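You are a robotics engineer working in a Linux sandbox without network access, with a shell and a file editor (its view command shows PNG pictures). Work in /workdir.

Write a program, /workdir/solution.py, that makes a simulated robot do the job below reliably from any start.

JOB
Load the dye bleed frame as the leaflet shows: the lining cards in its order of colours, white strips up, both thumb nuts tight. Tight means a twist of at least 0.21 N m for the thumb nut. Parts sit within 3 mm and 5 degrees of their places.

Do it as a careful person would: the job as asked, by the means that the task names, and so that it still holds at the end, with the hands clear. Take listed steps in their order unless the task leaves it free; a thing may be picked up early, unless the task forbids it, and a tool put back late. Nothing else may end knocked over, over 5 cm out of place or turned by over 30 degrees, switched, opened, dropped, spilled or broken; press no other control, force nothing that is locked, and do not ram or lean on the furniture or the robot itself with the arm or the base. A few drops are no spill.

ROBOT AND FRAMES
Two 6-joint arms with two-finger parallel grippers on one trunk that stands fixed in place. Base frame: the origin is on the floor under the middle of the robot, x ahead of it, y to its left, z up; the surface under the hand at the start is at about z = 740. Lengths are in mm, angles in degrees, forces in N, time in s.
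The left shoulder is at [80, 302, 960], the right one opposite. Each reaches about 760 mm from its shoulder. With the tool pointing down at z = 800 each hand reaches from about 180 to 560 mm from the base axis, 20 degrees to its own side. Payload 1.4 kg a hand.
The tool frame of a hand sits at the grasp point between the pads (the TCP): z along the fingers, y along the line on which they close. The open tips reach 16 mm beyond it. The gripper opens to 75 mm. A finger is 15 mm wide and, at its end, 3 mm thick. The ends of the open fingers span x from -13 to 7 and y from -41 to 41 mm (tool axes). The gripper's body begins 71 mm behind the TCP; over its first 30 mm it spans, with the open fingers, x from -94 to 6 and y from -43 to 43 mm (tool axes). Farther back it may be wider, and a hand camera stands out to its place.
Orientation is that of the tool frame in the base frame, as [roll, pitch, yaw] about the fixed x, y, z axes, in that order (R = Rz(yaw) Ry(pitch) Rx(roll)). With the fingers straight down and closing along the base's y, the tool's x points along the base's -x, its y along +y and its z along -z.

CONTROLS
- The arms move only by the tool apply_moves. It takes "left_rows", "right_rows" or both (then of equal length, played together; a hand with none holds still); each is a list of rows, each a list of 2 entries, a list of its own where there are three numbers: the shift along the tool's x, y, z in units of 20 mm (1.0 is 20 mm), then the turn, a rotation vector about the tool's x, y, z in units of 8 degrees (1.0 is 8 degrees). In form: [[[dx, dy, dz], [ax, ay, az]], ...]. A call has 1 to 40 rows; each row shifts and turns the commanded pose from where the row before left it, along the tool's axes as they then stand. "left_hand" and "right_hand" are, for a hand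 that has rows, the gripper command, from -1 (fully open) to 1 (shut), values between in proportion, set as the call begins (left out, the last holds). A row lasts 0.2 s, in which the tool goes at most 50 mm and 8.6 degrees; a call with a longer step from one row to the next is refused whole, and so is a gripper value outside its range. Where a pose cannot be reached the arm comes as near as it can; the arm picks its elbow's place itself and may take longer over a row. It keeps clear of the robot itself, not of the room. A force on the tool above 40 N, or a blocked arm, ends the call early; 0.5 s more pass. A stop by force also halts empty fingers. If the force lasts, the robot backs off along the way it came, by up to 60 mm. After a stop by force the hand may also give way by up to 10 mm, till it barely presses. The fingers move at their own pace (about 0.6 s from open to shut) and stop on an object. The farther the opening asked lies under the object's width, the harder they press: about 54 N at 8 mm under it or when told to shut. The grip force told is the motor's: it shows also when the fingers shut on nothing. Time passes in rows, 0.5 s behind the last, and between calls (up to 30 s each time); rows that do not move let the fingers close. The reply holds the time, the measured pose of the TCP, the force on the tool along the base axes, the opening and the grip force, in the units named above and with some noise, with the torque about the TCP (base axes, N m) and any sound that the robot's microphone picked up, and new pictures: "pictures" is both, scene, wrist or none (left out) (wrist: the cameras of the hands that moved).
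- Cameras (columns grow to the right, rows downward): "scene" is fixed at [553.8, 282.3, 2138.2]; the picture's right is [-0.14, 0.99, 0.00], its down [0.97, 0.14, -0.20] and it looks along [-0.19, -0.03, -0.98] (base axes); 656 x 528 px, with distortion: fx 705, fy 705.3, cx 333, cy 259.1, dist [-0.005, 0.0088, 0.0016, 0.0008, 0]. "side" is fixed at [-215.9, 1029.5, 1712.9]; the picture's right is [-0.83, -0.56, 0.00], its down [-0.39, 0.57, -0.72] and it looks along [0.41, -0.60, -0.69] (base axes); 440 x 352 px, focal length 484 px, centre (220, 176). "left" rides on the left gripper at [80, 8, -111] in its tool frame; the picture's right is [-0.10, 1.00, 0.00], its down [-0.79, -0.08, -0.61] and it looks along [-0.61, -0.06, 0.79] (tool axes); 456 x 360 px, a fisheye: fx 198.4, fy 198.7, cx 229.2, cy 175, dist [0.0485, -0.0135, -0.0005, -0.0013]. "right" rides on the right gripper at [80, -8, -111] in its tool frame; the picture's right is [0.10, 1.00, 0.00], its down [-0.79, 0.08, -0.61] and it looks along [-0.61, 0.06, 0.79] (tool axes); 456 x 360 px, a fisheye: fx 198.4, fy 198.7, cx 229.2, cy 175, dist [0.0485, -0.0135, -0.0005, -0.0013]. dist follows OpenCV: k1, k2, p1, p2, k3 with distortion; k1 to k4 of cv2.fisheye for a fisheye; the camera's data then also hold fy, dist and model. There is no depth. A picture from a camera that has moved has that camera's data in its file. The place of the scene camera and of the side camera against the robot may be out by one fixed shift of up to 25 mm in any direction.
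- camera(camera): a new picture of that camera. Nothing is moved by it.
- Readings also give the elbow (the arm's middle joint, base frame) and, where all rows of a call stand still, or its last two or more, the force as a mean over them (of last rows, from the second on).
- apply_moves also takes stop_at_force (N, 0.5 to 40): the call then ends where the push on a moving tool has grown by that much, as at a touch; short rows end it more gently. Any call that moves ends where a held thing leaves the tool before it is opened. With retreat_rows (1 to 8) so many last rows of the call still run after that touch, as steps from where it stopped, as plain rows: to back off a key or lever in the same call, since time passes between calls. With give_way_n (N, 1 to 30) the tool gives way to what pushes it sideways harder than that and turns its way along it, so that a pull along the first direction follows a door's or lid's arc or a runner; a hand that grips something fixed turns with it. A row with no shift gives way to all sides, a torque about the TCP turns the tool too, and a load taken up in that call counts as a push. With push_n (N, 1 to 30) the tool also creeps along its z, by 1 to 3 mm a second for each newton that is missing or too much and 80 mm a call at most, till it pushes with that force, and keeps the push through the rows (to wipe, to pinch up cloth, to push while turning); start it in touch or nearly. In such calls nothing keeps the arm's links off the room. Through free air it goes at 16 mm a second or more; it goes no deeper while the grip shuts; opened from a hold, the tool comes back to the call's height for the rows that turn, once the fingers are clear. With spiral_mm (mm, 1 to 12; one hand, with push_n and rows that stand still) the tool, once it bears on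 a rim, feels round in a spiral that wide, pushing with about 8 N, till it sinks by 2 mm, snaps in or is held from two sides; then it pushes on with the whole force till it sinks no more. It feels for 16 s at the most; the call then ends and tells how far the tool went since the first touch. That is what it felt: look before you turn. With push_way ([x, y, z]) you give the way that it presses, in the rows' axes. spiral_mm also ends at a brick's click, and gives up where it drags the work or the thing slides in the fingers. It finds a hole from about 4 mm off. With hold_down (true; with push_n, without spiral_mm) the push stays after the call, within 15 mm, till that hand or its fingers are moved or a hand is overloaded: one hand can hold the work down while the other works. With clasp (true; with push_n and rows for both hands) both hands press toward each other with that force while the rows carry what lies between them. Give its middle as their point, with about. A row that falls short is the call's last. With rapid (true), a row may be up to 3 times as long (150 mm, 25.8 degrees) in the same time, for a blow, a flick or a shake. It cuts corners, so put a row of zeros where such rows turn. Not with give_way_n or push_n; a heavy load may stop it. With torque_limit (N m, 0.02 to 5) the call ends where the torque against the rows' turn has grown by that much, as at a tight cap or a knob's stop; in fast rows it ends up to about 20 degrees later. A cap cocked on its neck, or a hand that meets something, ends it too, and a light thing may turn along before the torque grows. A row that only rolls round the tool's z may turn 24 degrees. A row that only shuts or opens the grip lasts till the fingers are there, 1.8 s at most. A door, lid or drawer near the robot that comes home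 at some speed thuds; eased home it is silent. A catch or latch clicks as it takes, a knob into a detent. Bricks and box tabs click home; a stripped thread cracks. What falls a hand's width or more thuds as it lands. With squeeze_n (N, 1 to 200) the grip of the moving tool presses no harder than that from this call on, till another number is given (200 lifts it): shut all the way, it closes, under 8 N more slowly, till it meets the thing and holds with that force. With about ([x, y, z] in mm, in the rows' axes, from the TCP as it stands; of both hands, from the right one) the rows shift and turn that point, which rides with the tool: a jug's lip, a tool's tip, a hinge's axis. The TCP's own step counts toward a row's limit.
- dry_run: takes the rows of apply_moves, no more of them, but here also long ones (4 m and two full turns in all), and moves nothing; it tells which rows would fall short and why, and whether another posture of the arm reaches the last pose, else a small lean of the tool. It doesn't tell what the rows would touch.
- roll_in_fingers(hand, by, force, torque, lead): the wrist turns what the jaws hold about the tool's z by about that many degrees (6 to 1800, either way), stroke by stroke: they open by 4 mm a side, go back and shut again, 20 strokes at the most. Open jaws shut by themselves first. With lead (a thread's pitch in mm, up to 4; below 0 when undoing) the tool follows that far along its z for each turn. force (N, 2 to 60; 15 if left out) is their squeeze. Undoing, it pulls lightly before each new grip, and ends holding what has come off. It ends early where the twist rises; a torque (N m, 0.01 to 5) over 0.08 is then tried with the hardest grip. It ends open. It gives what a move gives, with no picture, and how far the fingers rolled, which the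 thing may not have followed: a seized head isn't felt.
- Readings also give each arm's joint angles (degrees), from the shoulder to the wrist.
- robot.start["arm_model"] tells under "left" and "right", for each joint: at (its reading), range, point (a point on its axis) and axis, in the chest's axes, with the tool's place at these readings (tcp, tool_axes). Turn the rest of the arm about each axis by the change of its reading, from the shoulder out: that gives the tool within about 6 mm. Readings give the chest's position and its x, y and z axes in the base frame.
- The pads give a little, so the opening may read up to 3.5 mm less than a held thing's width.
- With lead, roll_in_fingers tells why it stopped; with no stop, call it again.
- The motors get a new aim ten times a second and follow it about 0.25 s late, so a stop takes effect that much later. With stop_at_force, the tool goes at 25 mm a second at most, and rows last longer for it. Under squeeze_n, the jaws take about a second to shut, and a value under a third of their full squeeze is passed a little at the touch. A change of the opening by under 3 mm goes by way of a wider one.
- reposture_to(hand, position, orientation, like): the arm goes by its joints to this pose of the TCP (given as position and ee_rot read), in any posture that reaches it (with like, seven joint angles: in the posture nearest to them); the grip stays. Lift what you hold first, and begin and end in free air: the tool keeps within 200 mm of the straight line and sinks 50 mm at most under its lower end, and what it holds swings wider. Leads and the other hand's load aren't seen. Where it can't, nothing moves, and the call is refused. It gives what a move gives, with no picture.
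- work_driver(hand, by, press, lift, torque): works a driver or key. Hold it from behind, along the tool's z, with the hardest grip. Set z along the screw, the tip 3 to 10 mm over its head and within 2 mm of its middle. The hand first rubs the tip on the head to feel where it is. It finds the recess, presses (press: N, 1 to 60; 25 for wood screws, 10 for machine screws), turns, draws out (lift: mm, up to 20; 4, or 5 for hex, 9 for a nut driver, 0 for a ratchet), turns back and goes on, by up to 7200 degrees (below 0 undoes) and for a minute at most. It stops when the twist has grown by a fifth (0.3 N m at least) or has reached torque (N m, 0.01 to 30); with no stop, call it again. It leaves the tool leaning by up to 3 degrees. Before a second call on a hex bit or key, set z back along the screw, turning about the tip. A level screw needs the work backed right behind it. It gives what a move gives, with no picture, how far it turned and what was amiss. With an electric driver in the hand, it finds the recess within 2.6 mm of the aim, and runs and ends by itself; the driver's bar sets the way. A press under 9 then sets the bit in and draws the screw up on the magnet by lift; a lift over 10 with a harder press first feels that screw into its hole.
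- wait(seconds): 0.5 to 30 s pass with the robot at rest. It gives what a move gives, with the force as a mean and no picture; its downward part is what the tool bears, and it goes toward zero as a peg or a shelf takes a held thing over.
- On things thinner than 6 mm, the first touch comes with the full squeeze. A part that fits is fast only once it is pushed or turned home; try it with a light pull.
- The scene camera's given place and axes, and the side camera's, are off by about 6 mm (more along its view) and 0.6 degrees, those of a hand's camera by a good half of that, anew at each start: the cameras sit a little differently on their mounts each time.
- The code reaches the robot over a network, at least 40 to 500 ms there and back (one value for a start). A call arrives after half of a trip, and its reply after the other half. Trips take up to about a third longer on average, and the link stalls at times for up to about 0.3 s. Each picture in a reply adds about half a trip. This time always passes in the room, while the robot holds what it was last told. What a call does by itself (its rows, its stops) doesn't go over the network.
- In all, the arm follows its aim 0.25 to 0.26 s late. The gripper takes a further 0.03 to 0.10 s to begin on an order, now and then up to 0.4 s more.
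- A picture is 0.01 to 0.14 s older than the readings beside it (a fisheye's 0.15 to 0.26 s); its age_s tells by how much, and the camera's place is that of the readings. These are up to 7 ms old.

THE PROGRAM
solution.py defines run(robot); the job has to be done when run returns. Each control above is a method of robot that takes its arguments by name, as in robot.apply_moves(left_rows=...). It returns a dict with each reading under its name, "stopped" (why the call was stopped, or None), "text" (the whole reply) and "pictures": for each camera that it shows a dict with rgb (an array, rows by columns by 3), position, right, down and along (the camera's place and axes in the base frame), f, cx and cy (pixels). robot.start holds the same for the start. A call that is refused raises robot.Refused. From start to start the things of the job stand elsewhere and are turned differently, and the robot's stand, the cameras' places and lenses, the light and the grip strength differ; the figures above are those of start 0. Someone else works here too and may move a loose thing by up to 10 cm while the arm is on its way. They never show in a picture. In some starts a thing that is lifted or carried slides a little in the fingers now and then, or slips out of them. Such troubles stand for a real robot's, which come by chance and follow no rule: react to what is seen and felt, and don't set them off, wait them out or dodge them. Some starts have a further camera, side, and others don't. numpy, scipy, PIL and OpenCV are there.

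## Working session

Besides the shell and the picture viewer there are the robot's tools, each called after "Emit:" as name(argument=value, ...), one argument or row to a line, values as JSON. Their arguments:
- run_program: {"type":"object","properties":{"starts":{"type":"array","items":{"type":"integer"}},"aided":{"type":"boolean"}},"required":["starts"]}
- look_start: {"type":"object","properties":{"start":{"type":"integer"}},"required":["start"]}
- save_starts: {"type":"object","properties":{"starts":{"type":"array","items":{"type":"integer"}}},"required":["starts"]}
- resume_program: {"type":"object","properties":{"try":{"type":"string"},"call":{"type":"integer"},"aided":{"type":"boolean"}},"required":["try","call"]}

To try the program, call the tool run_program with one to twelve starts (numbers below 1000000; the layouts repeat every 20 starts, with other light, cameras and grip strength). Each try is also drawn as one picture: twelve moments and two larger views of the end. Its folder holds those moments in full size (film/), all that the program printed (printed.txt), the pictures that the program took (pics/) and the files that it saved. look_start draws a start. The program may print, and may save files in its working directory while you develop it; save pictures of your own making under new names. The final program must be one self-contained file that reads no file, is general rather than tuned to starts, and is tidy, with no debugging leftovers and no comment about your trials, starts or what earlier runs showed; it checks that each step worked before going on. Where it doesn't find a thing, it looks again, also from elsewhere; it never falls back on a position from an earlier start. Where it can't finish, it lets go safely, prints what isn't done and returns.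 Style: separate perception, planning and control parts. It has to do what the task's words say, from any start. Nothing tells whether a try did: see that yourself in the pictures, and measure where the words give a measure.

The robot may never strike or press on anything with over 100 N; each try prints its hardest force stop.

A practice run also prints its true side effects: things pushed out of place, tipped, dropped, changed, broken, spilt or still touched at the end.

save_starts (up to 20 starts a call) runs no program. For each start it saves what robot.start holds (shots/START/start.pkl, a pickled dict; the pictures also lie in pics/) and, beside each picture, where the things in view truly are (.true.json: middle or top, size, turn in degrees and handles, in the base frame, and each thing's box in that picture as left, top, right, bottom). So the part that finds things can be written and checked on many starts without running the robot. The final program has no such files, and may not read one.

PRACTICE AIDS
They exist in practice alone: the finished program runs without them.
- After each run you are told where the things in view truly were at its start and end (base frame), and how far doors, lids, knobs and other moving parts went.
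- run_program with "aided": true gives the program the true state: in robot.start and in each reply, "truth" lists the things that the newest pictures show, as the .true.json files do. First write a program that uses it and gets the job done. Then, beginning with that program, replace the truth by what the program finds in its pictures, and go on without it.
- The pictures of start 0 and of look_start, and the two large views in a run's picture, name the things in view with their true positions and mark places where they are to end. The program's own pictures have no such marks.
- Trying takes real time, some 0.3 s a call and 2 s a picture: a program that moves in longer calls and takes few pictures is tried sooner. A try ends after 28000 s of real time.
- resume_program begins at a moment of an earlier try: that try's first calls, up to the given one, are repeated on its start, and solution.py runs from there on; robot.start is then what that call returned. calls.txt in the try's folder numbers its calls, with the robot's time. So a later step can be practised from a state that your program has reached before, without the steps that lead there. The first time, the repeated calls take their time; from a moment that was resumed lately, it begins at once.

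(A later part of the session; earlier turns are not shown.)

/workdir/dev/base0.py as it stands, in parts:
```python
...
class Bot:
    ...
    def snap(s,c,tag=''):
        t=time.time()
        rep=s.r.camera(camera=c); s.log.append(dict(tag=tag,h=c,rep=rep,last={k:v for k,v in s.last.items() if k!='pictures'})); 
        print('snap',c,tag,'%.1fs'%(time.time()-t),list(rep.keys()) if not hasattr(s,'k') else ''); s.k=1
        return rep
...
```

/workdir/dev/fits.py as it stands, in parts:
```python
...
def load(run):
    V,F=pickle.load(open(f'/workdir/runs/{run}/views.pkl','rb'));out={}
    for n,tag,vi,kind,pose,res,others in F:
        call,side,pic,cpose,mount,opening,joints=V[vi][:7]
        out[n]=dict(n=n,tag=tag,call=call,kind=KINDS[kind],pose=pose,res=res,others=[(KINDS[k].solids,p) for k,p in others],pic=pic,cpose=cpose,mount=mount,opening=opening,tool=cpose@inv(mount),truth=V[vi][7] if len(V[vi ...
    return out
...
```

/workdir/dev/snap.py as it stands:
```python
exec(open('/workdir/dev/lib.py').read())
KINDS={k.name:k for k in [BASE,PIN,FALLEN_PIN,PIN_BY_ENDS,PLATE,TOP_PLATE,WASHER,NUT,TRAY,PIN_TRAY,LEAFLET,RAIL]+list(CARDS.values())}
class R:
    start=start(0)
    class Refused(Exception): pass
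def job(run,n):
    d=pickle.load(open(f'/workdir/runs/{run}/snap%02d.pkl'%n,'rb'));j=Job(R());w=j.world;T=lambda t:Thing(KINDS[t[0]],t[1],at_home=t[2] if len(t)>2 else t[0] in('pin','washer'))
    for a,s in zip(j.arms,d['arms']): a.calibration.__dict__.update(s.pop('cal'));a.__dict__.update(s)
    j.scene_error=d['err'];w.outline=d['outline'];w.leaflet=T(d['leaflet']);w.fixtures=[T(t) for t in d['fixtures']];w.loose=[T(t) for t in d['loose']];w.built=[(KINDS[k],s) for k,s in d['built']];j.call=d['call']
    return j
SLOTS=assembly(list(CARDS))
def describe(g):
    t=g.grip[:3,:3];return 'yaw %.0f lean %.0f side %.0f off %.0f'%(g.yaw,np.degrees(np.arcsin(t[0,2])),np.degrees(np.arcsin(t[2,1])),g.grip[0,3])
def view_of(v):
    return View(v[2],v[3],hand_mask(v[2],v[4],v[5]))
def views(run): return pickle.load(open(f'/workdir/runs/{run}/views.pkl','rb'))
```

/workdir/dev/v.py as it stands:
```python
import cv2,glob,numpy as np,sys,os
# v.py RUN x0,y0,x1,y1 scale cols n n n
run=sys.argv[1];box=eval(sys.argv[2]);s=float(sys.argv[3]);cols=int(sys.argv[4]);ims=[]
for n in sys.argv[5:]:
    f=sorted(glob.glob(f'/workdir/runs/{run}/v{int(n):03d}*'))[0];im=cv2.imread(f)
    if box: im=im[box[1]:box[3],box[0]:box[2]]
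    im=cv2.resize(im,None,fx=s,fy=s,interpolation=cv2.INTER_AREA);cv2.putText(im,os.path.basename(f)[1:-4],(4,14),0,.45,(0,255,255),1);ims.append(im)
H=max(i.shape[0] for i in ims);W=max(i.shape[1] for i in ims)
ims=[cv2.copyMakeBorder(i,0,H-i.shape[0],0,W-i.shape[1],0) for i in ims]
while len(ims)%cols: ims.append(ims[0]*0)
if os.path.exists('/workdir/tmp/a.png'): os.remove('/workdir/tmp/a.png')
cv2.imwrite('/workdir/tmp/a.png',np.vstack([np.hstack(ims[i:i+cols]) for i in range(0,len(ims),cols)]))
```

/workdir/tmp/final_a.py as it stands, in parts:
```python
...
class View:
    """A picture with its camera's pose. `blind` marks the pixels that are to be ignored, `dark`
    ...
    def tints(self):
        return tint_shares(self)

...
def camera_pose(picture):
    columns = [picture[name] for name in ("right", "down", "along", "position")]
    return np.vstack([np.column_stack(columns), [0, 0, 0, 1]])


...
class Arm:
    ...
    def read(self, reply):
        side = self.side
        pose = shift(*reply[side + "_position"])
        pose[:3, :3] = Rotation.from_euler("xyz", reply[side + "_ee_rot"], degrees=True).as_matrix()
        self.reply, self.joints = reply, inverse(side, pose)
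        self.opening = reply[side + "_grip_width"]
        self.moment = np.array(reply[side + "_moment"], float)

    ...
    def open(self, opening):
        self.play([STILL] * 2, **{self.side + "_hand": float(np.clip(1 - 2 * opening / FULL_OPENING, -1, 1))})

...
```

```bash
cd /workdir; grep -n "FILL\|CAUGHT\|NOT DOWN\|NOT FILLED\|SLID\|TROUBLE\|FORCE\|TEXT\|PUT\|DRAW\|RETRIEVE\|LIFT\|TIGHTEN" runs/032_start6014/out.txt | tail -32 | cut -c1-200; n=$(grep -n "FILL 13" runs/032_start6014/out.txt | head -1 | cut -d: -f1); sed -n "$n,+32p" runs/032_start6014/out.txt | cut -c1-220
```

```text
582: 953.1 #532   NOT FILLED
585: 957.4 #534   NOT FILLED
588: 964.0 #536   NOT FILLED
591: 968.8 #538 !!! TROUBLE the top plate cannot be gripped
593: 977.3 #541 === FILL 13 top plate
596: 985.9 #544   NOT FILLED
599: 990.3 #546   NOT FILLED
602: 996.8 #548   NOT FILLED
606:1001.3 #550 !!! TROUBLE the top plate cannot be gripped
608:1010.1 #553 === FILL 13 top plate
611:1019.0 #556   NOT FILLED
614:1023.4 #558   NOT FILLED
617:1029.9 #560   NOT FILLED
618:1029.9 #560 RETRIEVE
620:1029.9 #560 LIFT OUT
624:1042.2 #567 !!! TROUBLE the fingers missed the top plate
641:1096.6 #587 !!! TROUBLE the top plate cannot be gripped
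643:1107.1 #590 === FILL 13 top plate
646:1116.0 #593   NOT FILLED
649:1120.4 #595   NOT FILLED
652:1127.0 #597   NOT FILLED
653:1127.0 #597 RETRIEVE
655:1127.0 #597 LIFT OUT
659:1139.5 #604 !!! TROUBLE the fingers missed the top plate
669:1194.4 #621 !!! TROUBLE the top plate cannot be gripped
671:1203.6 #624 === FILL 13 top plate
674:1212.2 #627   NOT FILLED
677:1216.6 #629   NOT FILLED
680:1223.2 #631   NOT FILLED
681:1223.2 #631 RETRIEVE
683:1223.2 #631 LIFT OUT
687:1234.5 #637 !!! TROUBLE the fingers missed the top plate
 843.8 #487 === FILL 13 top plate
 843.8 #487 pick left top plate [534.02 -28.85 752.  ]
 851.0 #490     level top plate [-0.35  2.93  3.52 -0.02  0.68 -2.78] sup 0.75 ev 60 z 15.5 v266
 854.0 #492     level top plate [ 0.89 -0.91  2.78  0.03  0.7   0.23] sup 0.81 ev 66 z 14.8 v267
 858.2 #495     settle True [-0.17  0.32 -1.03 -0.06  0.03 -0.58]
 862.8 #497   shut 55.1 tips [14.15 14.56 20.08 20.49] [-1.1  0.   1.5]
 865.5 #499     held top plate [ 0.74  0.12  0.25 -0.02 -0.73  0.11] sup 0.77 ev 44 z 29.9 v268
 868.7 #500   TEXT stopped in row 11 (left hand): the held thing left the tool; the commanded pose is now the measured one
 868.7 #500 !!! TROUBLE the left arm was stopped: stopped in row 11 (left hand): the held thing left the tool; the commanded pose is now the measured one
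 878.0 #504 survey [('tray', 430, -27, 0), ('tray', 414, 567, 0), ('pin t', 335, 247, 0), ('base', 467, 314, 0), ('washe', 309, 276, 12), ('washe', 311, 216, 12), ('top p', 571, 37, 6), ('thumb', 563, 290, 0), ('thumb', 
 878.0 #505 === FILL 13 top plate
 887.2 #508     level base [-1.75 -1.23 -0.24 -0.32 -0.4  -0.07] sup 0.92 ev 60 z -0.2 v270
 887.2 #508     seated top plate [ 0.89  3.02 -0.5  -4.74 -0.05  0.32] sup 0.33 ev -18 z 59.2 v271
 887.2 #508   NOT FILLED
 891.5 #510     level base [ 1.35 -0.49 -0.37 -0.15 -0.01  0.14] sup 0.95 ev 82 z -0.4 v272
 891.5 #510     seated top plate [-0.68  2.58  0.2  -4.64  0.43  0.09] sup 0.33 ev -23 z 59.8 v273
 891.5 #510   NOT FILLED
 898.1 #512     level base [-1.99  1.25 -0.11 -0.42  0.38 -0.34] sup 0.88 ev 75 z -0.1 v274
 898.1 #512     seated top plate [ 0.68  1.46 14.18 -0.68 -0.04 -0.43] sup 0.41 ev -8 z 74.0 v275
 898.1 #512   NOT FILLED
 902.9 #514     level top plate [-4.37  2.04  2.52  1.11  1.25 -1.3 ] sup 0.74 ev 68 z 8.9 v276
 902.9 #514     level top plate [ 3.62  4.67  8.42 -1.   -0.36 -0.4 ] sup 0.63 ev 44 z 14.4 v277
 902.9 #514 pick left top plate [569.94  33.43 746.25]
 902.9 #514 !!! TROUBLE the top plate cannot be gripped
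 911.5 #516 survey [('tray', 430, -27, 0), ('tray', 412, 568, 0), ('pin t', 335, 247, 0), ('base', 467, 314, 0), ('washe', 309, 276, 12), ('washe', 311, 216, 12), ('top p', 571, 37, 6), ('thumb', 563, 290, 0), ('thumb', 
 911.5 #517 === FILL 13 top plate
 920.2 #520     level base [-1.33 -1.58 -0.43 -0.23 -0.32  0.02] sup 0.93 ev 63 z -0.4 v279
 920.2 #520     seated top plate [ 1.9   2.97 -0.37 -5.46  0.13  0.2 ] sup 0.33 ev -15 z 59.2 v280
 920.2 #520   NOT FILLED
 924.5 #522     level base [ 1.12 -0.13 -0.48 -0.13 -0.09  0.13] sup 0.96 ev 80 z -0.5 v281
 924.5 #522     seated top plate [ 1.1   2.81  0.99 -4.51  1.75 -0.12] sup 0.30 ev -25 z 60.5 v282
 924.5 #522   NOT FILLED
 931.1 #524     level base [-1.87  1.18 -0.53 -0.24  0.29 -0.48] sup 0.86 ev 71 z -0.5 v283
```

```bash
cd /workdir; grep -n "FILL 12\|TROUBLE" runs/032_start6013/out.txt | head -30| cut -c1-200;  n=$(grep -n "FILL 12" runs/032_start6013/out.txt | head -1 | cut -d: -f1); head -3 runs/032_start6013/out.txt | cut -c1-420; sed -n "$n,+45p" runs/032_start6013/out.txt | cut -c1-220
```

```text
574:1059.2 #597 !!! TROUBLE the right arm's looks do not agree
630:1158.1 #646 !!! TROUBLE the plate is not where it was
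720:1300.7 #726 === FILL 12 plate
730:1331.8 #739 !!! TROUBLE the plate cannot be gripped
732:1343.2 #743 === FILL 12 plate
745:1381.9 #756 !!! TROUBLE the right arm's looks do not agree
747:1391.3 #759 === FILL 12 plate
751:1401.9 #762 !!! TROUBLE the plate is not where it was
753:1409.0 #765 === FILL 12 plate
769:1453.9 #780 !!! TROUBLE the plate cannot be gripped
771:1463.2 #783 === FILL 12 plate
778:1487.2 #793 !!! TROUBLE the fingers missed the plate
780:1496.8 #797 === FILL 12 plate
796:1528.6 #808 !!! TROUBLE the plate cannot be gripped
798:1537.6 #811 === FILL 12 plate
804:1563.8 #817 !!! TROUBLE the plate is not where it was
806:1572.6 #820 === FILL 12 plate
821:1604.0 #831 !!! TROUBLE the plate is not where it was
  12.8 #4 survey [('tray', 448, -85, 0), ('tray', 442, 517, 0), ('base', 519, 291, 0), ('red c', 456, -140, 12), ('green', 334, -47, 12), ('yello', 436, -29, 12), ('purpl', 355, -158, 12), ('top p', 546, -65, 12), ('plate', 332, 565, 12), ('plate', 352, 97, 0), ('plate', 547, 466, 12), ('plate', 341, 450, 12), ('plate', 509, 6, 10), ('thumb', 594, 134, 0), ('thumb', 479, 165, 0)] v001
  29.0 #6   seek pin tray [] v002
  42.3 #9   seek pin tray [array([391.18, 184.24])] v003
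1300.7 #726 === FILL 12 plate
1305.5 #728     level plate [-7.45  0.09 -5.12 -0.16 -0.05  0.38] sup 0.56 ev 20 z 6.9 v346
1305.5 #728     level plate [ 5.78  3.75 -2.98 -0.02 -0.01 -3.98] sup 0.24 ev -25 z 9.0 v347
1305.5 #728 DRAW left
1309.3 #730     level tray [-2.65 -6.79 -1.57  1.21  2.36  0.11] sup 0.66 ev 187 z -1.6 v348
1309.3 #730     level tray [3.47 4.31 4.15 0.01 0.44 0.78] sup 0.95 ev 391 z 4.1 v349
1317.4 #733     level tray [ 1.26 -1.36 -0.94  0.71  1.01  0.16] sup 0.49 ev 41 z -0.9 v350
1319.0 #734     settle True [ 0.31 -0.19 -1.15  0.1   0.14 -0.01]
1323.6 #736   shut 5.5 tips [10.73 10.74 15.11 15.12] [ 0.  -0.3  2.4]
1331.8 #739 pick left plate [481.73  36.98 752.  ]
1331.8 #739 !!! TROUBLE the plate cannot be gripped
1343.2 #742 survey [('tray', 400, -52, 0), ('tray', 434, 499, 0), ('base', 512, 283, 0), ('pin t', 350, 177, 0), ('washe', 326, 208, 12), ('washe', 323, 148, 12), ('top p', 499, -34, 12), ('plate', 366, -127, 4), ('thumb
1343.2 #743 === FILL 12 plate
1354.2 #746 sight tray [  9.1  -13.27  -0.88  -3.08   0.34  -4.82] 0.65 v352
1354.2 #746   cal right [ 1.52 -0.35  0.35  2.51 -1.97 -1.82] [ 24.77 -16.4 ] misfit 0.4 [ 3.77 -2.06 -3.62  0.11  0.13 -0.22] 1
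1358.9 #748 sight tray NONE v353
1366.0 #750 sight tray [-2.71  1.17  2.98  0.94 -1.69  1.15] 0.71 v354
1366.0 #750   cal right [ 1.86  0.22 -0.1   2.69 -0.66 -0.8 ] [ 21.21 -10.54] misfit 8.2 [ 3.69 -2.46 -3.79 -0.02  0.16 -0.14] 3
1371.3 #752 sight tray [-1.33 -3.44  1.68  0.36 -0.35 -0.01] 0.80 v355
1371.3 #752   cal right [ 2.42  1.36 -1.77  3.19 -0.45 -0.  ] [ 18.12 -15.58] misfit 9.5 [ 3.97 -2.43 -3.78 -0.02  0.08 -0.23] 4
1371.3 #752   cal right [ 1.36  0.73 -0.6   2.45 -0.21 -1.32] [13.27 -7.11] misfit 1.9 [ 4.07 -2.24 -3.71  0.05  0.07 -0.28] 4
1376.5 #754 sight tray NONE v356
1381.9 #756 sight pin tray [-2.52 -2.71  8.44  1.55 -0.83 -1.03] 0.92 v357
1381.9 #756   cal right [ 2.33  1.24 -1.28  2.86 -0.55 -0.02] [ 23.47 -15.15] misfit 8.1 [ 4.14 -2.73 -3.71 -0.15  0.03 -0.27] 6
1381.9 #756   cal right [ 1.38  0.73 -0.6   2.47 -0.22 -1.3 ] [13.4  -7.21] misfit 1.9 [ 4.09 -2.27 -3.66  0.03  0.06 -0.28] 6
1381.9 #756 !!! TROUBLE the right arm's looks do not agree
1391.3 #758 survey [('tray', 396, -53, 0), ('tray', 434, 499, 0), ('base', 512, 283, 0), ('pin t', 350, 177, 0), ('washe', 326, 208, 12), ('washe', 323, 148, 12), ('top p', 498, -34, 12), ('plate', 538, 425, 12), ('thumb
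1391.3 #759 === FILL 12 plate
1391.3 #759 pick left plate [538.14 425.34 752.  ]
1401.9 #762     level plate [-7.36  5.4  -1.41 -0.1  -0.02  0.39] sup 0.44 ev 2 z 10.6 v359
1401.9 #762     level plate [ 3.04  3.9   8.53 -0.03 -0.04  2.44] sup 0.44 ev 3 z 20.5 v360
1401.9 #762 !!! TROUBLE the plate is not where it was
1409.0 #764 survey [('tray', 399, -53, 0), ('tray', 434, 499, 0), ('base', 512, 283, 0), ('pin t', 350, 177, 0), ('washe', 326, 208, 12), ('washe', 323, 148, 12), ('top p', 498, -34, 12), ('plate', 466, -107, 8), ('thumb
1409.0 #765 === FILL 12 plate
1420.2 #768 sight tray [  6.45 -17.05   2.53  -2.36  -1.21  -3.77] 0.83 v362
1420.2 #768   cal right [ 1.28 -0.02  0.53  2.01 -0.28 -1.51] [11.96 -5.8 ] misfit 0.2 [ 3.82 -2.13 -3.6   0.11  0.12 -0.25] 1
1425.2 #770 sight tray [ 0.91  1.75 -0.25 -0.4   0.12  0.16] 0.79 v363
1425.2 #770   cal right [ 1.34  0.06  0.38  2.27 -0.32 -1.36] [14.27 -6.25] misfit 1.8 [ 3.76 -2.44 -3.71  0.    0.13 -0.19] 2
1432.3 #772 sight tray [ 0.31 -2.    0.87 -0.27 -0.4   0.13] 0.96 v364
1432.3 #772   cal right [ 0.99  0.11  0.39  2.42 -0.33 -1.87] [12.77 -3.55] misfit 2.0 [ 3.9  -2.67 -3.81 -0.07  0.08 -0.2 ] 3
1437.2 #774 sight tray [-0.77  0.22  0.64  0.32  0.07 -0.33] 0.82 v365
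1437.2 #774   cal right [ 1.05  0.64 -0.42  2.64 -0.3  -1.87] [10.94 -5.06] misfit 2.2 [ 3.9  -2.72 -3.85 -0.1   0.08 -0.21] 4
1442.6 #776 sight tray NONE v366
1448.3 #778 sight pin tray [-1.29 -3.08  8.4   1.51 -0.95 -0.81] 0.93 v367
1448.3 #778   cal right [ 1.63  0.98 -0.9   2.8  -0.42 -1.03] [ 18.04 -10.44] misfit 9.5 [ 3.96 -2.85 -3.84 -0.16  0.04 -0.21] 6
1448.3 #778   cal right [ 1.06  0.64 -0.41  2.65 -0.31 -1.86] [10.99 -5.12] misfit 2.2 [ 3.93 -2.72 -3.81 -0.11  0.07 -0.21] 6
```

```bash
cd /workdir; python3 dev/v.py 032_start6013 None 0.7 3 1 346 351 353 356 358 359 361 366
```

```text
(no output)
```

View /workdir/tmp/a.png

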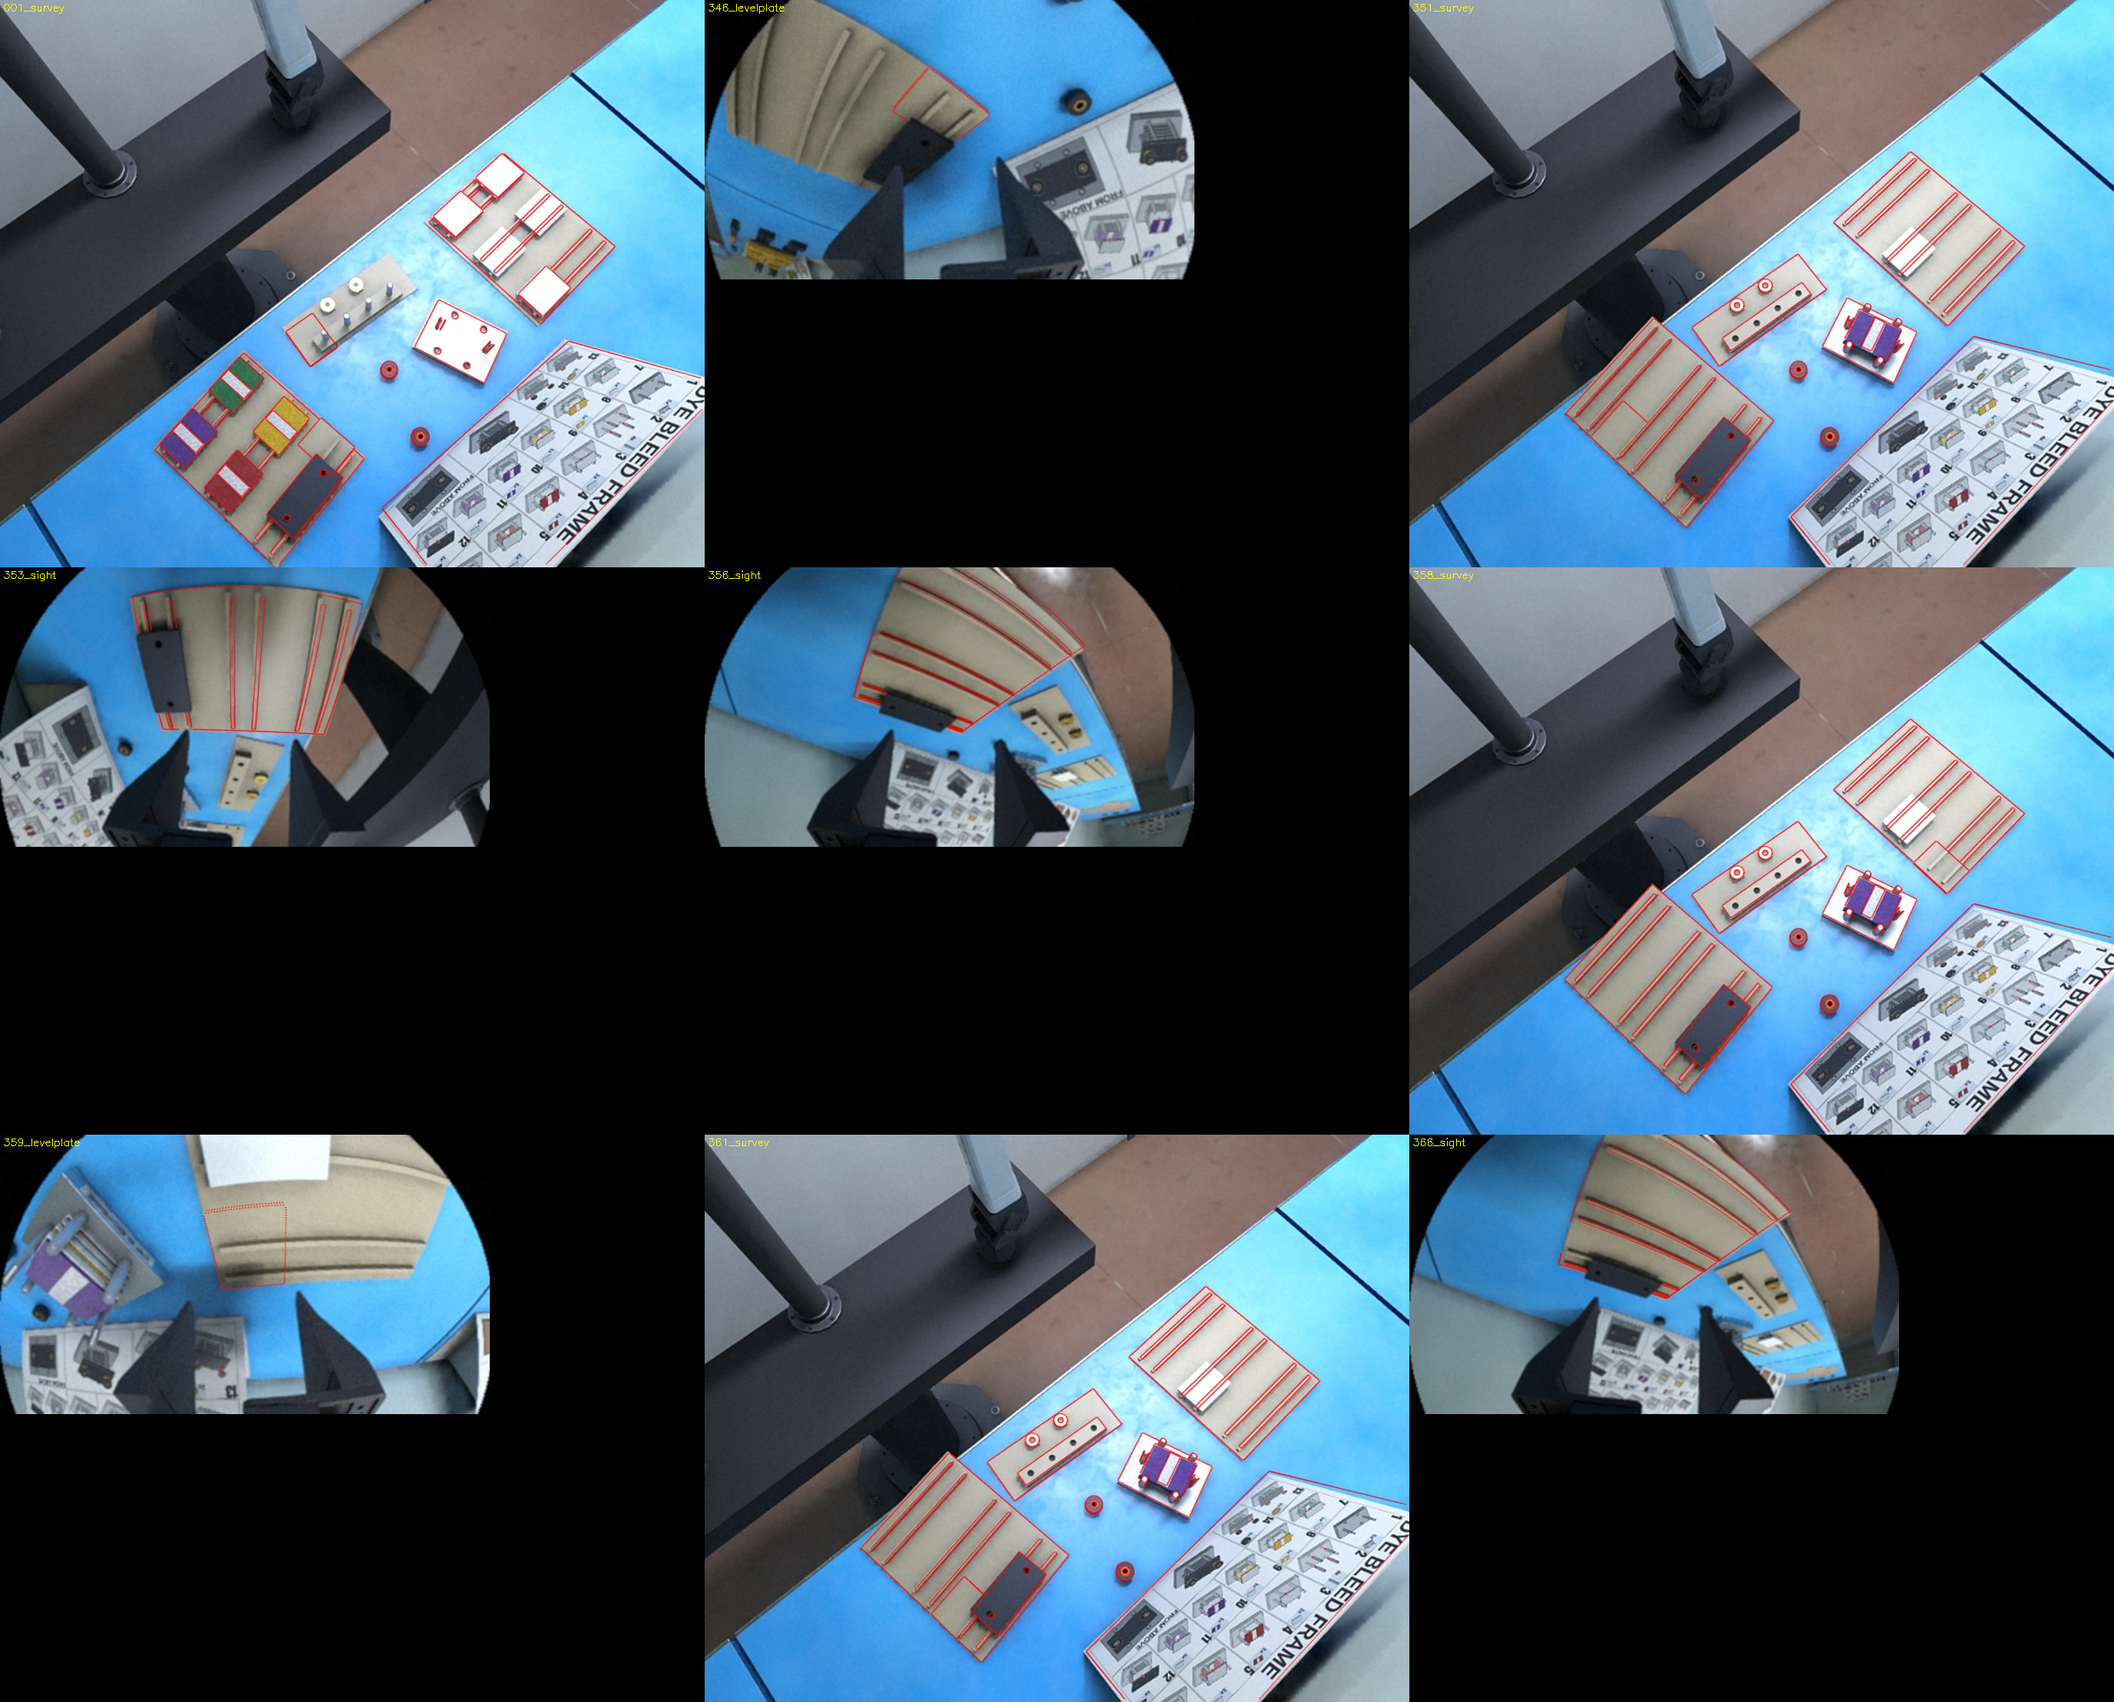

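```bash
cd /workdir; cat src/42_spotting.py; ls runs/032_start6013/pics | head -5; ls runs/032_start6013/pics | grep scene; ls dev; ls shots | wc -l
```

```text
# ======================================================================================
# Perception: spotting things by their colours, in a picture redrawn as seen from above.
# ======================================================================================

# Each tint as log(red / green), log(blue / green) and log(brightness / the bench's).
PALETTE = [("bench", -0.75, 0.28, 0.0), ("bench", -0.42, 0.20, 0.2), ("bench", -0.85, 0.30, -0.4),
           ("tan", 0.02, -0.16, 0.25), ("tan", 0.04, -0.20, -0.1), ("tan", 0.05, -0.22, -0.4),
           ("tan", 0.28, -0.17, -0.4), ("pale", -0.03, -0.03, 0.45), ("pale", -0.06, 0.01, 0.0),
           ("dark", -0.05, 0.03, -0.8), ("dark", -0.45, 0.22, -0.8),
           ("yellow", 0.15, -0.58, 0.0), ("yellow", 0.12, -0.45, -0.5), ("yellow", 0.02, -0.33, 0.5),
           ("red", 0.62, 0.02, -0.55), ("green", -0.52, -0.36, -0.55), ("purple", 0.24, 0.48, -0.75)]
TINTS = sorted({entry[0] for entry in PALETTE})
MIXTURES = {"filled": set(TINTS) - {"bench"}, "plain": {"pale", "tan"}, "bright": {"pale", "tan", "yellow"},
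            "steel": {"pale", "dark"}}
SHADING = {"pale": 0.6, "dark": -0.6}


def tint_shares(view):
    """For each tint and mixture, a one in the pixels whose colour is nearest to it; and the colour
    itself in the palette's terms."""
    red, green, blue = np.moveaxis(cv2.GaussianBlur(view.rgb.astype(np.float32), (0, 0), 0.6) + 4, -1, 0)
    colour = np.log(np.dstack([red / green, blue / green, 0.3 * red + 0.59 * green + 0.11 * blue]))
    bench = colour[(blue > 1.5 * red) & (green > 1.2 * red) & (blue > 70)]
    _, cast, brightness = np.median(bench, axis=0) - PALETTE[0][1:] if len(bench) > 500 else (0, 0, np.log(140))
    colour -= np.float32([0, np.clip(cast, -0.06, 0.06), brightness])
    nearest = np.argmin([norm((colour - entry[1:]) * [1, 1, 0.4], axis=2) for entry in PALETTE], axis=0)
    labels = np.array([TINTS.index(entry[0]) for entry in PALETTE])[nearest]
    shares = {tint: (labels == index).astype(np.float32) for index, tint in enumerate(TINTS)}
    mixtures = {name: sum(shares[tint] for tint in tints) for name, tints in MIXTURES.items()}
    return {**shares, **mixtures, "not steel": 1 - mixtures["steel"], "colour": colour, "shade": colour[..., 2]}


def compared(view, earlier):
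    """A fixed camera's view in which all counts as steel that has changed since an earlier picture.
    Changes of hue count most, since those of brightness may be shadows."""
    now, then = (np.log(cv2.GaussianBlur(picture["rgb"].astype(np.float32), (0, 0), 0.6) + 20)
                 for picture in (view.picture, earlier))
    change = now - then - np.median(now - then, axis=(0, 1))
    steel = (6 * norm(change - 0.75 * change.mean(axis=2, keepdims=True), axis=2) - 0.4).clip(0, 1)
    view = copy.copy(view)
    view.tints = {**view.tints, "steel": steel, "not steel": 1 - steel}
    return view


class Chart:
    """A view's tints on a square grid that lies in the x-y plane of a pose."""

    def __init__(self, view, pose, half_size, cell):
        self.view, self.cell = view, cell
        self.points = apply(pose, grid(*half_size, cell))
        self.pixels = view.project(self.points)
        self.seen = view.shows(self.pixels)

    def share(self, tint):
        return sample(self.view.tints[tint], self.pixels, cv2.INTER_LINEAR) * self.seen

    def bench_outline(self):
        """The corners of the convex hull of what shows of the bench."""
        bare = cv2.morphologyEx((self.share("bench") > 0.5).astype(np.uint8), cv2.MORPH_OPEN, np.ones((7, 7)))
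        return cv2.convexHull(self.points[bare > 0, :2].astype(np.float32))[:, 0]


def grid(half_x, half_y, cell):
    x, y = span(half_x, cell), span(half_y, cell)
    return np.dstack(np.meshgrid(x, y, indexing="ij") + (np.zeros((len(x), len(y))),))


def depth_within(corners, points):
    """How far points lie inside a convex outline."""
    along = unit(np.roll(corners, -1, axis=0) - corners)
    inward = np.c_[-along[:, 1], along[:, 0]]
    return (points[..., :2] @ inward.T - (corners * inward).sum(axis=1)).min(axis=-1)


def stencils(solids, yaw, cell):
    """Weights for the mean over each tint of a thing, and for the mean over a band around it."""
    radius = max(solid.reach for solid in solids) + 5 * cell + 4
    points = apply(turn(z=-yaw), grid(radius, radius, cell))
    painted = np.full(points.shape[:2], "", object)
    for solid in solids:
        if solid.tint:
            painted[solid.covers(points)] = solid.tint
    distance = cv2.distanceTransform((painted == "").astype(np.uint8), cv2.DIST_L2, 3) * cell
    areas = {tint: painted == tint for tint in set(painted.ravel()) - {""}}
    areas["around"] = (distance > 1.5 * cell) & (distance < 3 * cell + 4)
    return {name: (area / area.sum()).astype(np.float32) for name, area in areas.items()}


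def spot(view, kind, centre, half_size, cell, count=1, allowed=None):
    """The best matches of a kind of thing that lies at the height of `centre`: (score, pose)."""
    chart, body = Chart(view, shift(*centre[:2], centre[2] + kind.face), half_size, cell), kind.solids[0]
    shares = {solid.tint: chart.share(solid.tint) for solid in kind.solids if solid.tint}
    shade = chart.share("shade").clip(-1.0, 0.6)
    best, best_yaw = np.zeros(shade.shape), np.zeros(shade.shape)
    for yaw in [0.0] if kind.is_round else np.arange(0.0, kind.period, 4.0):
        weights = stencils(kind.solids, yaw, cell)
        around = weights.pop("around")
        score = mean_by(shares[body.tint] + SHADING.get(body.tint, 0.0) * shade, weights.pop(body.tint) - around)
        for tint, inside in weights.items():
            score *= 0.3 + 0.7 * np.sqrt(mean_by(shares[tint], inside).clip(0))
        best_yaw[score > best] = yaw
        best = np.maximum(best, score)
    if allowed is not None:
        best *= allowed(chart.points)
    found = []
    for _ in range(count):
        at = np.unravel_index(best.argmax(), best.shape)
        found.append((best[at], lying(*chart.points[at][:2], best_yaw[at], centre[2] - BENCH)))
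        best[norm(chart.points - chart.points[at], axis=2) < max(0.9 * kind.width, body.reach)] = 0
    return found


def mean_by(image, weights):
    return cv2.filter2D(image, -1, weights, borderType=cv2.BORDER_CONSTANT)


000_left.json
000_left.png
000_right.json
000_right.png
000_scene.json
000_scene.json
000_scene.png
007_scene.json
007_scene.png
655_scene.json
655_scene.png
705_scene.json
705_scene.png
801_scene.json
801_scene.png
817_scene.json
817_scene.png
823_scene.json
823_scene.png
841_scene.json
841_scene.png
855_scene.json
855_scene.png
869_scene.json
869_scene.png
878_scene.json
878_scene.png
an1.py
an2.py
an3.py
an4.py
an5.py
an6.py
an7.py
an8.py
base0.py
c1.py
c10.py
c11.py
c12.py
c2.py
c3.py
c4.py
c5.py
c6.py
c7.py
c8.py
c9.py
cam0.py
caught.py
d9.py
drops.py
e1.py
e2.py
e3.py
e4.py
ed.py
f1.py
f2.py
fit0.py
fits.py
framefit.py
framefit2.py
g1.py
g2.py
h1.py
h2.py
h3.py
h4.py
h5.py
h6.py
hung.py
k1.py
k10.py
k11.py
k12.py
k13.py
k14.py
k15.py
k16.py
k17.py
k18.py
k19.py
k2.py
k3.py
k4.py
k5.py
k6.py
k7.py
k8.py
k9.py
kin1.py
lib.py
lint.py
m1.py
m2.py
m3.py
m4.py
mont.py
p1.py
p2.py
p3.py
pindrop.py
plan1.py
plan2.py
q1.py
q10.py
q2.py
q3.py
q4.py
q5.py
q6.py
q7.py
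q8.py
q9.py
s1.py
s2.py
s3.py
snap.py
t1.py
t2.py
t3.py
t4.py
t5.py
t6.py
trace.py
v.py
x0.py
x1.py
x2.py
x3.py
x4.py
x5.py
x6.py
60
```

```bash
cd /workdir; cat runs/032_start6013/pics/801_scene.json | head -c 600; echo; ls shots | tr '\n' ' '; ls shots/0 shots/0/pics; python3 -c "
import json;d=json.load(open('/workdir/shots/0/pics/000_scene.true.json'));print(type(d), str(d)[:700])"; cat > dev/tint.py <<'EOF'
exec(open('/workdir/dev/snap.py').read())
from PIL import Image
def scene_pic(path):
    p=json.load(open(path[:-4]+'.json'));p={k:(np.array(v) if isinstance(v,list) else v) for k,v in p.items()};p['rgb']=np.array(Image.open(path).convert('RGB'));return p
COL={'bench':(255,150,50),'tan':(60,130,170),'pale':(255,255,255),'dark':(0,0,0),'yellow':(0,255,255),'red':(0,0,255),'green':(0,200,0),'purple':(200,0,160)}
def labels(v): return sum(v.tints[t][...,None]*np.array(c) for t,c in COL.items()).astype(np.uint8)
if __name__=='__main__':
    p=scene_pic('/workdir/runs/032_start6013/pics/801_scene.png');v=View(p,camera_pose(p))
    cv2.imwrite('/workdir/tmp/a.png',cv2.resize(np.hstack([p['rgb'][100:,100:,::-1],labels(v)[100:,100:]]),None,fx=1.5,fy=1.5))
    for u,w in[(465,232),(490,215),(240,410),(300,420),(360,280),(430,305),(350,400),(560,120)]: print(u,w,p['rgb'][w,u],v.tints['colour'][w,u])
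EOF
python3 dev/tint.py
```

```text
{"position": [586.8, 9.3, 1752.1], "right": [0.6365, 0.7713, 0.0], "down": [0.7291, -0.6017, -0.326], "along": [-0.2514, 0.2075, -0.9454], "f": 553.4, "cx": 333.0, "cy": 259.1, "fy": 553.7, "dist": [-0.005, 0.0088, 0.0016, 0.0008, 0], "model": "radial", "age_s": 0.056}
0 1 10 1018 1019 1020 1021 1022 1023 1024 1025 1026 1027 1028 1029 1030 1031 1032 1033 1034 1035 1036 1037 11 12 13 14 15 16 17 18 19 2 20 21 22 23 24 25 26 27 28 29 3 30 31 32 33 34 35 36 37 38 39 4 5 6 7 8 9 shots/0:
pics
start.pkl

shots/0/pics:
000_left.json
000_left.png
000_left.true.json
000_right.json
000_right.png
000_right.true.json
000_scene.json
000_scene.png
000_scene.true.json
000_side.json
000_side.png
000_side.true.json
<class 'dict'> {'time_s': 0.0, 'things': [{'name': 'frame base', 'centre': [488.0, 318.0, 783.0], 'size': [130.0, 96.0, 86.0], 'yaw': -13.0, 'tilt': 0, 'foot_top_z': [740.0, 826.0], 'box': [317, 334, 388, 415]}, {'name': 'red lining card', 'centre': [415.0, -114.0, 753.0], 'size': [75.0, 57.0, 3.0], 'yaw': -87.0, 'tilt': 0, 'foot_top_z': [752.0, 755.0], 'box': [120, 290, 162, 322]}, {'name': 'acrylic plate', 'centre': [337.0, 470.0, 755.0], 'size': [76.0, 58.0, 6.0], 'yaw': -69.0, 'tilt': 0, 'foot_top_z': [752.0, 758.0], 'box': [418, 291, 462, 327]}, {'name': 'green lining card', 'centre': [309.0, -9.0, 753.0], 'size': [75.0, 57.0, 3.0], 'yaw': -87.0, 'tilt': 0, 'foot_top_z': [752.0, 755.0], 'box': [182, 2
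465 232 [254 255 255] [-0.    0.04  0.37]
490 215 [214 213 208] [0.   0.02 0.19]
240 410 [145 142 133] [ 0.01 -0.02 -0.2 ]
300 420 [70 79 97] [-0.11  0.24 -0.79]
360 280 [220 221 218] [-0.01  0.03  0.23]
430 305 [238 242 255] [-0.01  0.12  0.26]
350 400 [111 197 255] [-0.55  0.29  0.01]
560 120 [132 235 255] [-0.57  0.13  0.15]
```

View /workdir/tmp/a.png

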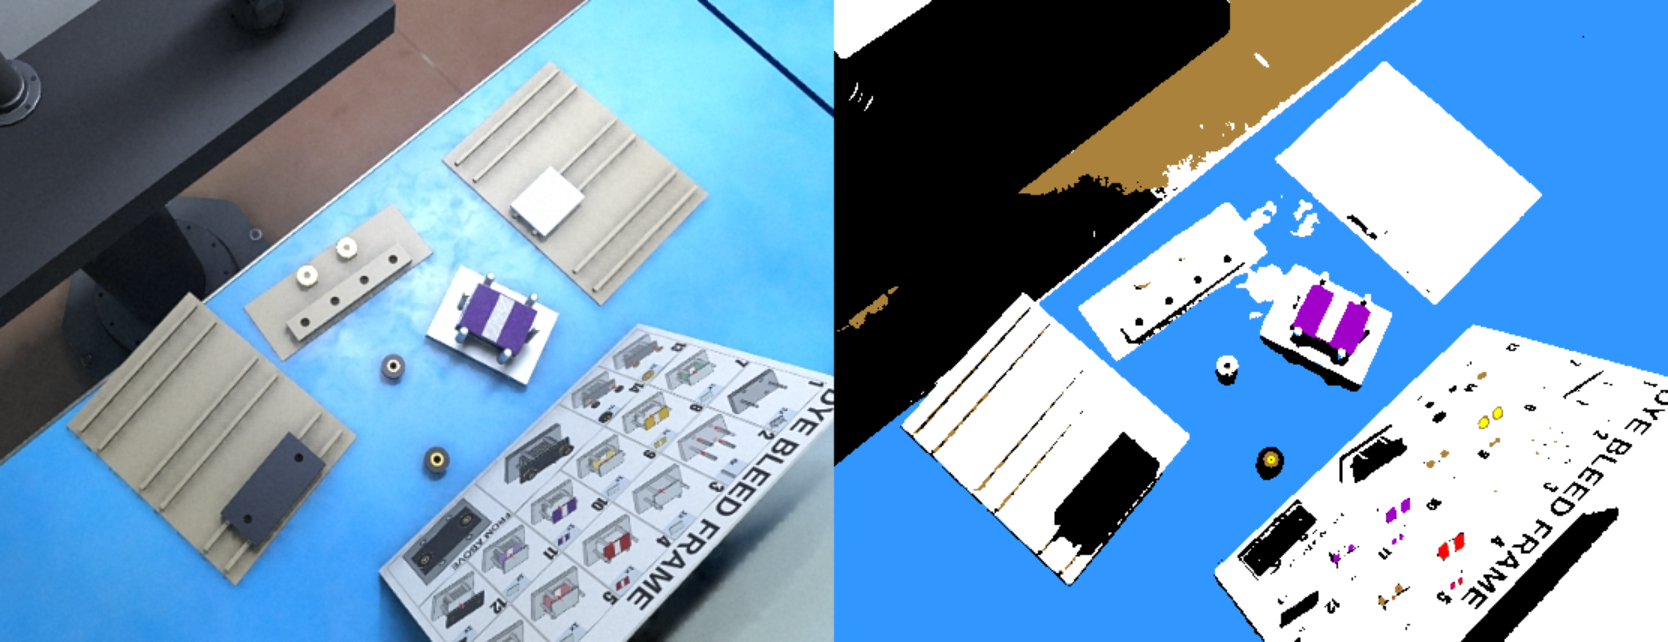

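Emit:
save_starts(
  starts=[6000,6001,6002,6003,6004,6005,6006,6007,6008,6009,6010,6011,6012,6013,6014,6015,6016,6017,6018,6019],
)

```text
shots/6000: start.pkl, pics/000_scene.true.json, pics/000_right.true.json, pics/000_left.true.json, pics/000_side.true.json
shots/6001: start.pkl, pics/000_scene.true.json, pics/000_right.true.json, pics/000_left.true.json, pics/000_side.true.json
shots/6002: start.pkl, pics/000_scene.true.json, pics/000_right.true.json, pics/000_left.true.json, pics/000_side.true.json
shots/6003: start.pkl, pics/000_scene.true.json, pics/000_right.true.json, pics/000_left.true.json, pics/000_side.true.json
shots/6004: start.pkl, pics/000_scene.true.json, pics/000_right.true.json, pics/000_left.true.json, pics/000_side.true.json
shots/6005: start.pkl, pics/000_scene.true.json, pics/000_right.true.json, pics/000_left.true.json, pics/000_side.true.json
shots/6006: start.pkl, pics/000_scene.true.json, pics/000_right.true.json, pics/000_left.true.json, pics/000_side.true.json
shots/6007: start.pkl, pics/000_scene.true.json, pics/000_right.true.json, pics/000_left.true.json, pics/000_side.true.json
shots/6008: start.pkl, pics/000_scene.true.json, pics/000_right.true.json, pics/000_left.true.json, pics/000_side.true.json
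shots/6009: start.pkl, pics/000_scene.true.json, pics/000_right.true.json, pics/000_left.true.json, pics/000_side.true.json
shots/6010: start.pkl, pics/000_scene.true.json, pics/000_right.true.json, pics/000_left.true.json, pics/000_side.true.json
shots/6011: start.pkl, pics/000_scene.true.json, pics/000_right.true.json, pics/000_left.true.json, pics/000_side.true.json
shots/6012: start.pkl, pics/000_scene.true.json, pics/000_right.true.json, pics/000_left.true.json, pics/000_side.true.json
shots/6013: start.pkl, pics/000_scene.true.json, pics/000_right.true.json, pics/000_left.true.json, pics/000_side.true.json
shots/6014: start.pkl, pics/000_scene.true.json, pics/000_right.true.json, pics/000_left.true.json, pics/000_side.true.json
shots/6015: start.pkl, pics/000_scene.true.json, pics/000_right.true.json, pics/000_left.true.json, pics/000_side.true.json
shots/6016: start.pkl, pics/000_scene.true.json, pics/000_right.true.json, pics/000_left.true.json, pics/000_side.true.json
shots/6017: start.pkl, pics/000_scene.true.json, pics/000_right.true.json, pics/000_left.true.json, pics/000_side.true.json
shots/6018: start.pkl, pics/000_scene.true.json, pics/000_right.true.json, pics/000_left.true.json, pics/000_side.true.json
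shots/6019: start.pkl, pics/000_scene.true.json, pics/000_right.true.json, pics/000_left.true.json, pics/000_side.true.json
```

Emit:
save_starts(
  starts=[5000,5001,5002,5003,5004,5005,5006,5007,5008,5009,5010,5011,5012,5013,5014,5015,5016,5017,5018,5019],
)

```text
shots/5000: start.pkl, pics/000_scene.true.json, pics/000_right.true.json, pics/000_left.true.json, pics/000_side.true.json
shots/5001: start.pkl, pics/000_scene.true.json, pics/000_right.true.json, pics/000_left.true.json, pics/000_side.true.json
shots/5002: start.pkl, pics/000_scene.true.json, pics/000_right.true.json, pics/000_left.true.json, pics/000_side.true.json
shots/5003: start.pkl, pics/000_scene.true.json, pics/000_right.true.json, pics/000_left.true.json, pics/000_side.true.json
shots/5004: start.pkl, pics/000_scene.true.json, pics/000_right.true.json, pics/000_left.true.json, pics/000_side.true.json
shots/5005: start.pkl, pics/000_scene.true.json, pics/000_right.true.json, pics/000_left.true.json, pics/000_side.true.json
shots/5006: start.pkl, pics/000_scene.true.json, pics/000_right.true.json, pics/000_left.true.json, pics/000_side.true.json
shots/5007: start.pkl, pics/000_scene.true.json, pics/000_right.true.json, pics/000_left.true.json, pics/000_side.true.json
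shots/5008: start.pkl, pics/000_scene.true.json, pics/000_right.true.json, pics/000_left.true.json, pics/000_side.true.json
shots/5009: start.pkl, pics/000_scene.true.json, pics/000_right.true.json, pics/000_left.true.json, pics/000_side.true.json
shots/5010: start.pkl, pics/000_scene.true.json, pics/000_right.true.json, pics/000_left.true.json, pics/000_side.true.json
shots/5011: start.pkl, pics/000_scene.true.json, pics/000_right.true.json, pics/000_left.true.json, pics/000_side.true.json
shots/5012: start.pkl, pics/000_scene.true.json, pics/000_right.true.json, pics/000_left.true.json, pics/000_side.true.json
shots/5013: start.pkl, pics/000_scene.true.json, pics/000_right.true.json, pics/000_left.true.json, pics/000_side.true.json
shots/5014: start.pkl, pics/000_scene.true.json, pics/000_right.true.json, pics/000_left.true.json, pics/000_side.true.json
shots/5015: start.pkl, pics/000_scene.true.json, pics/000_right.true.json, pics/000_left.true.json, pics/000_side.true.json
shots/5016: start.pkl, pics/000_scene.true.json, pics/000_right.true.json, pics/000_left.true.json, pics/000_side.true.json
shots/5017: start.pkl, pics/000_scene.true.json, pics/000_right.true.json, pics/000_left.true.json, pics/000_side.true.json
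shots/5018: start.pkl, pics/000_scene.true.json, pics/000_right.true.json, pics/000_left.true.json, pics/000_side.true.json
shots/5019: start.pkl, pics/000_scene.true.json, pics/000_right.true.json, pics/000_left.true.json, pics/000_side.true.json
```

Emit:
save_starts(
  starts=[4000,4001,4002,4003,4004,4005,4006,4007,4008,4009,4010,4011,4012,4013,4014,4015,4016,4017,4018,4019],
)

```text
shots/4000: start.pkl, pics/000_scene.true.json, pics/000_right.true.json, pics/000_left.true.json, pics/000_side.true.json
shots/4001: start.pkl, pics/000_scene.true.json, pics/000_right.true.json, pics/000_left.true.json, pics/000_side.true.json
shots/4002: start.pkl, pics/000_scene.true.json, pics/000_right.true.json, pics/000_left.true.json, pics/000_side.true.json
shots/4003: start.pkl, pics/000_scene.true.json, pics/000_right.true.json, pics/000_left.true.json, pics/000_side.true.json
shots/4004: start.pkl, pics/000_scene.true.json, pics/000_right.true.json, pics/000_left.true.json, pics/000_side.true.json
shots/4005: start.pkl, pics/000_scene.true.json, pics/000_right.true.json, pics/000_left.true.json, pics/000_side.true.json
shots/4006: start.pkl, pics/000_scene.true.json, pics/000_right.true.json, pics/000_left.true.json, pics/000_side.true.json
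shots/4007: start.pkl, pics/000_scene.true.json, pics/000_right.true.json, pics/000_left.true.json, pics/000_side.true.json
shots/4008: start.pkl, pics/000_scene.true.json, pics/000_right.true.json, pics/000_left.true.json, pics/000_side.true.json
shots/4009: start.pkl, pics/000_scene.true.json, pics/000_right.true.json, pics/000_left.true.json, pics/000_side.true.json
shots/4010: start.pkl, pics/000_scene.true.json, pics/000_right.true.json, pics/000_left.true.json, pics/000_side.true.json
shots/4011: start.pkl, pics/000_scene.true.json, pics/000_right.true.json, pics/000_left.true.json, pics/000_side.true.json
shots/4012: start.pkl, pics/000_scene.true.json, pics/000_right.true.json, pics/000_left.true.json, pics/000_side.true.json
shots/4013: start.pkl, pics/000_scene.true.json, pics/000_right.true.json, pics/000_left.true.json, pics/000_side.true.json
shots/4014: start.pkl, pics/000_scene.true.json, pics/000_right.true.json, pics/000_left.true.json, pics/000_side.true.json
shots/4015: start.pkl, pics/000_scene.true.json, pics/000_right.true.json, pics/000_left.true.json, pics/000_side.true.json
shots/4016: start.pkl, pics/000_scene.true.json, pics/000_right.true.json, pics/000_left.true.json, pics/000_side.true.json
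shots/4017: start.pkl, pics/000_scene.true.json, pics/000_right.true.json, pics/000_left.true.json, pics/000_side.true.json
shots/4018: start.pkl, pics/000_scene.true.json, pics/000_right.true.json, pics/000_left.true.json, pics/000_side.true.json
shots/4019: start.pkl, pics/000_scene.true.json, pics/000_right.true.json, pics/000_left.true.json, pics/000_side.true.json
```

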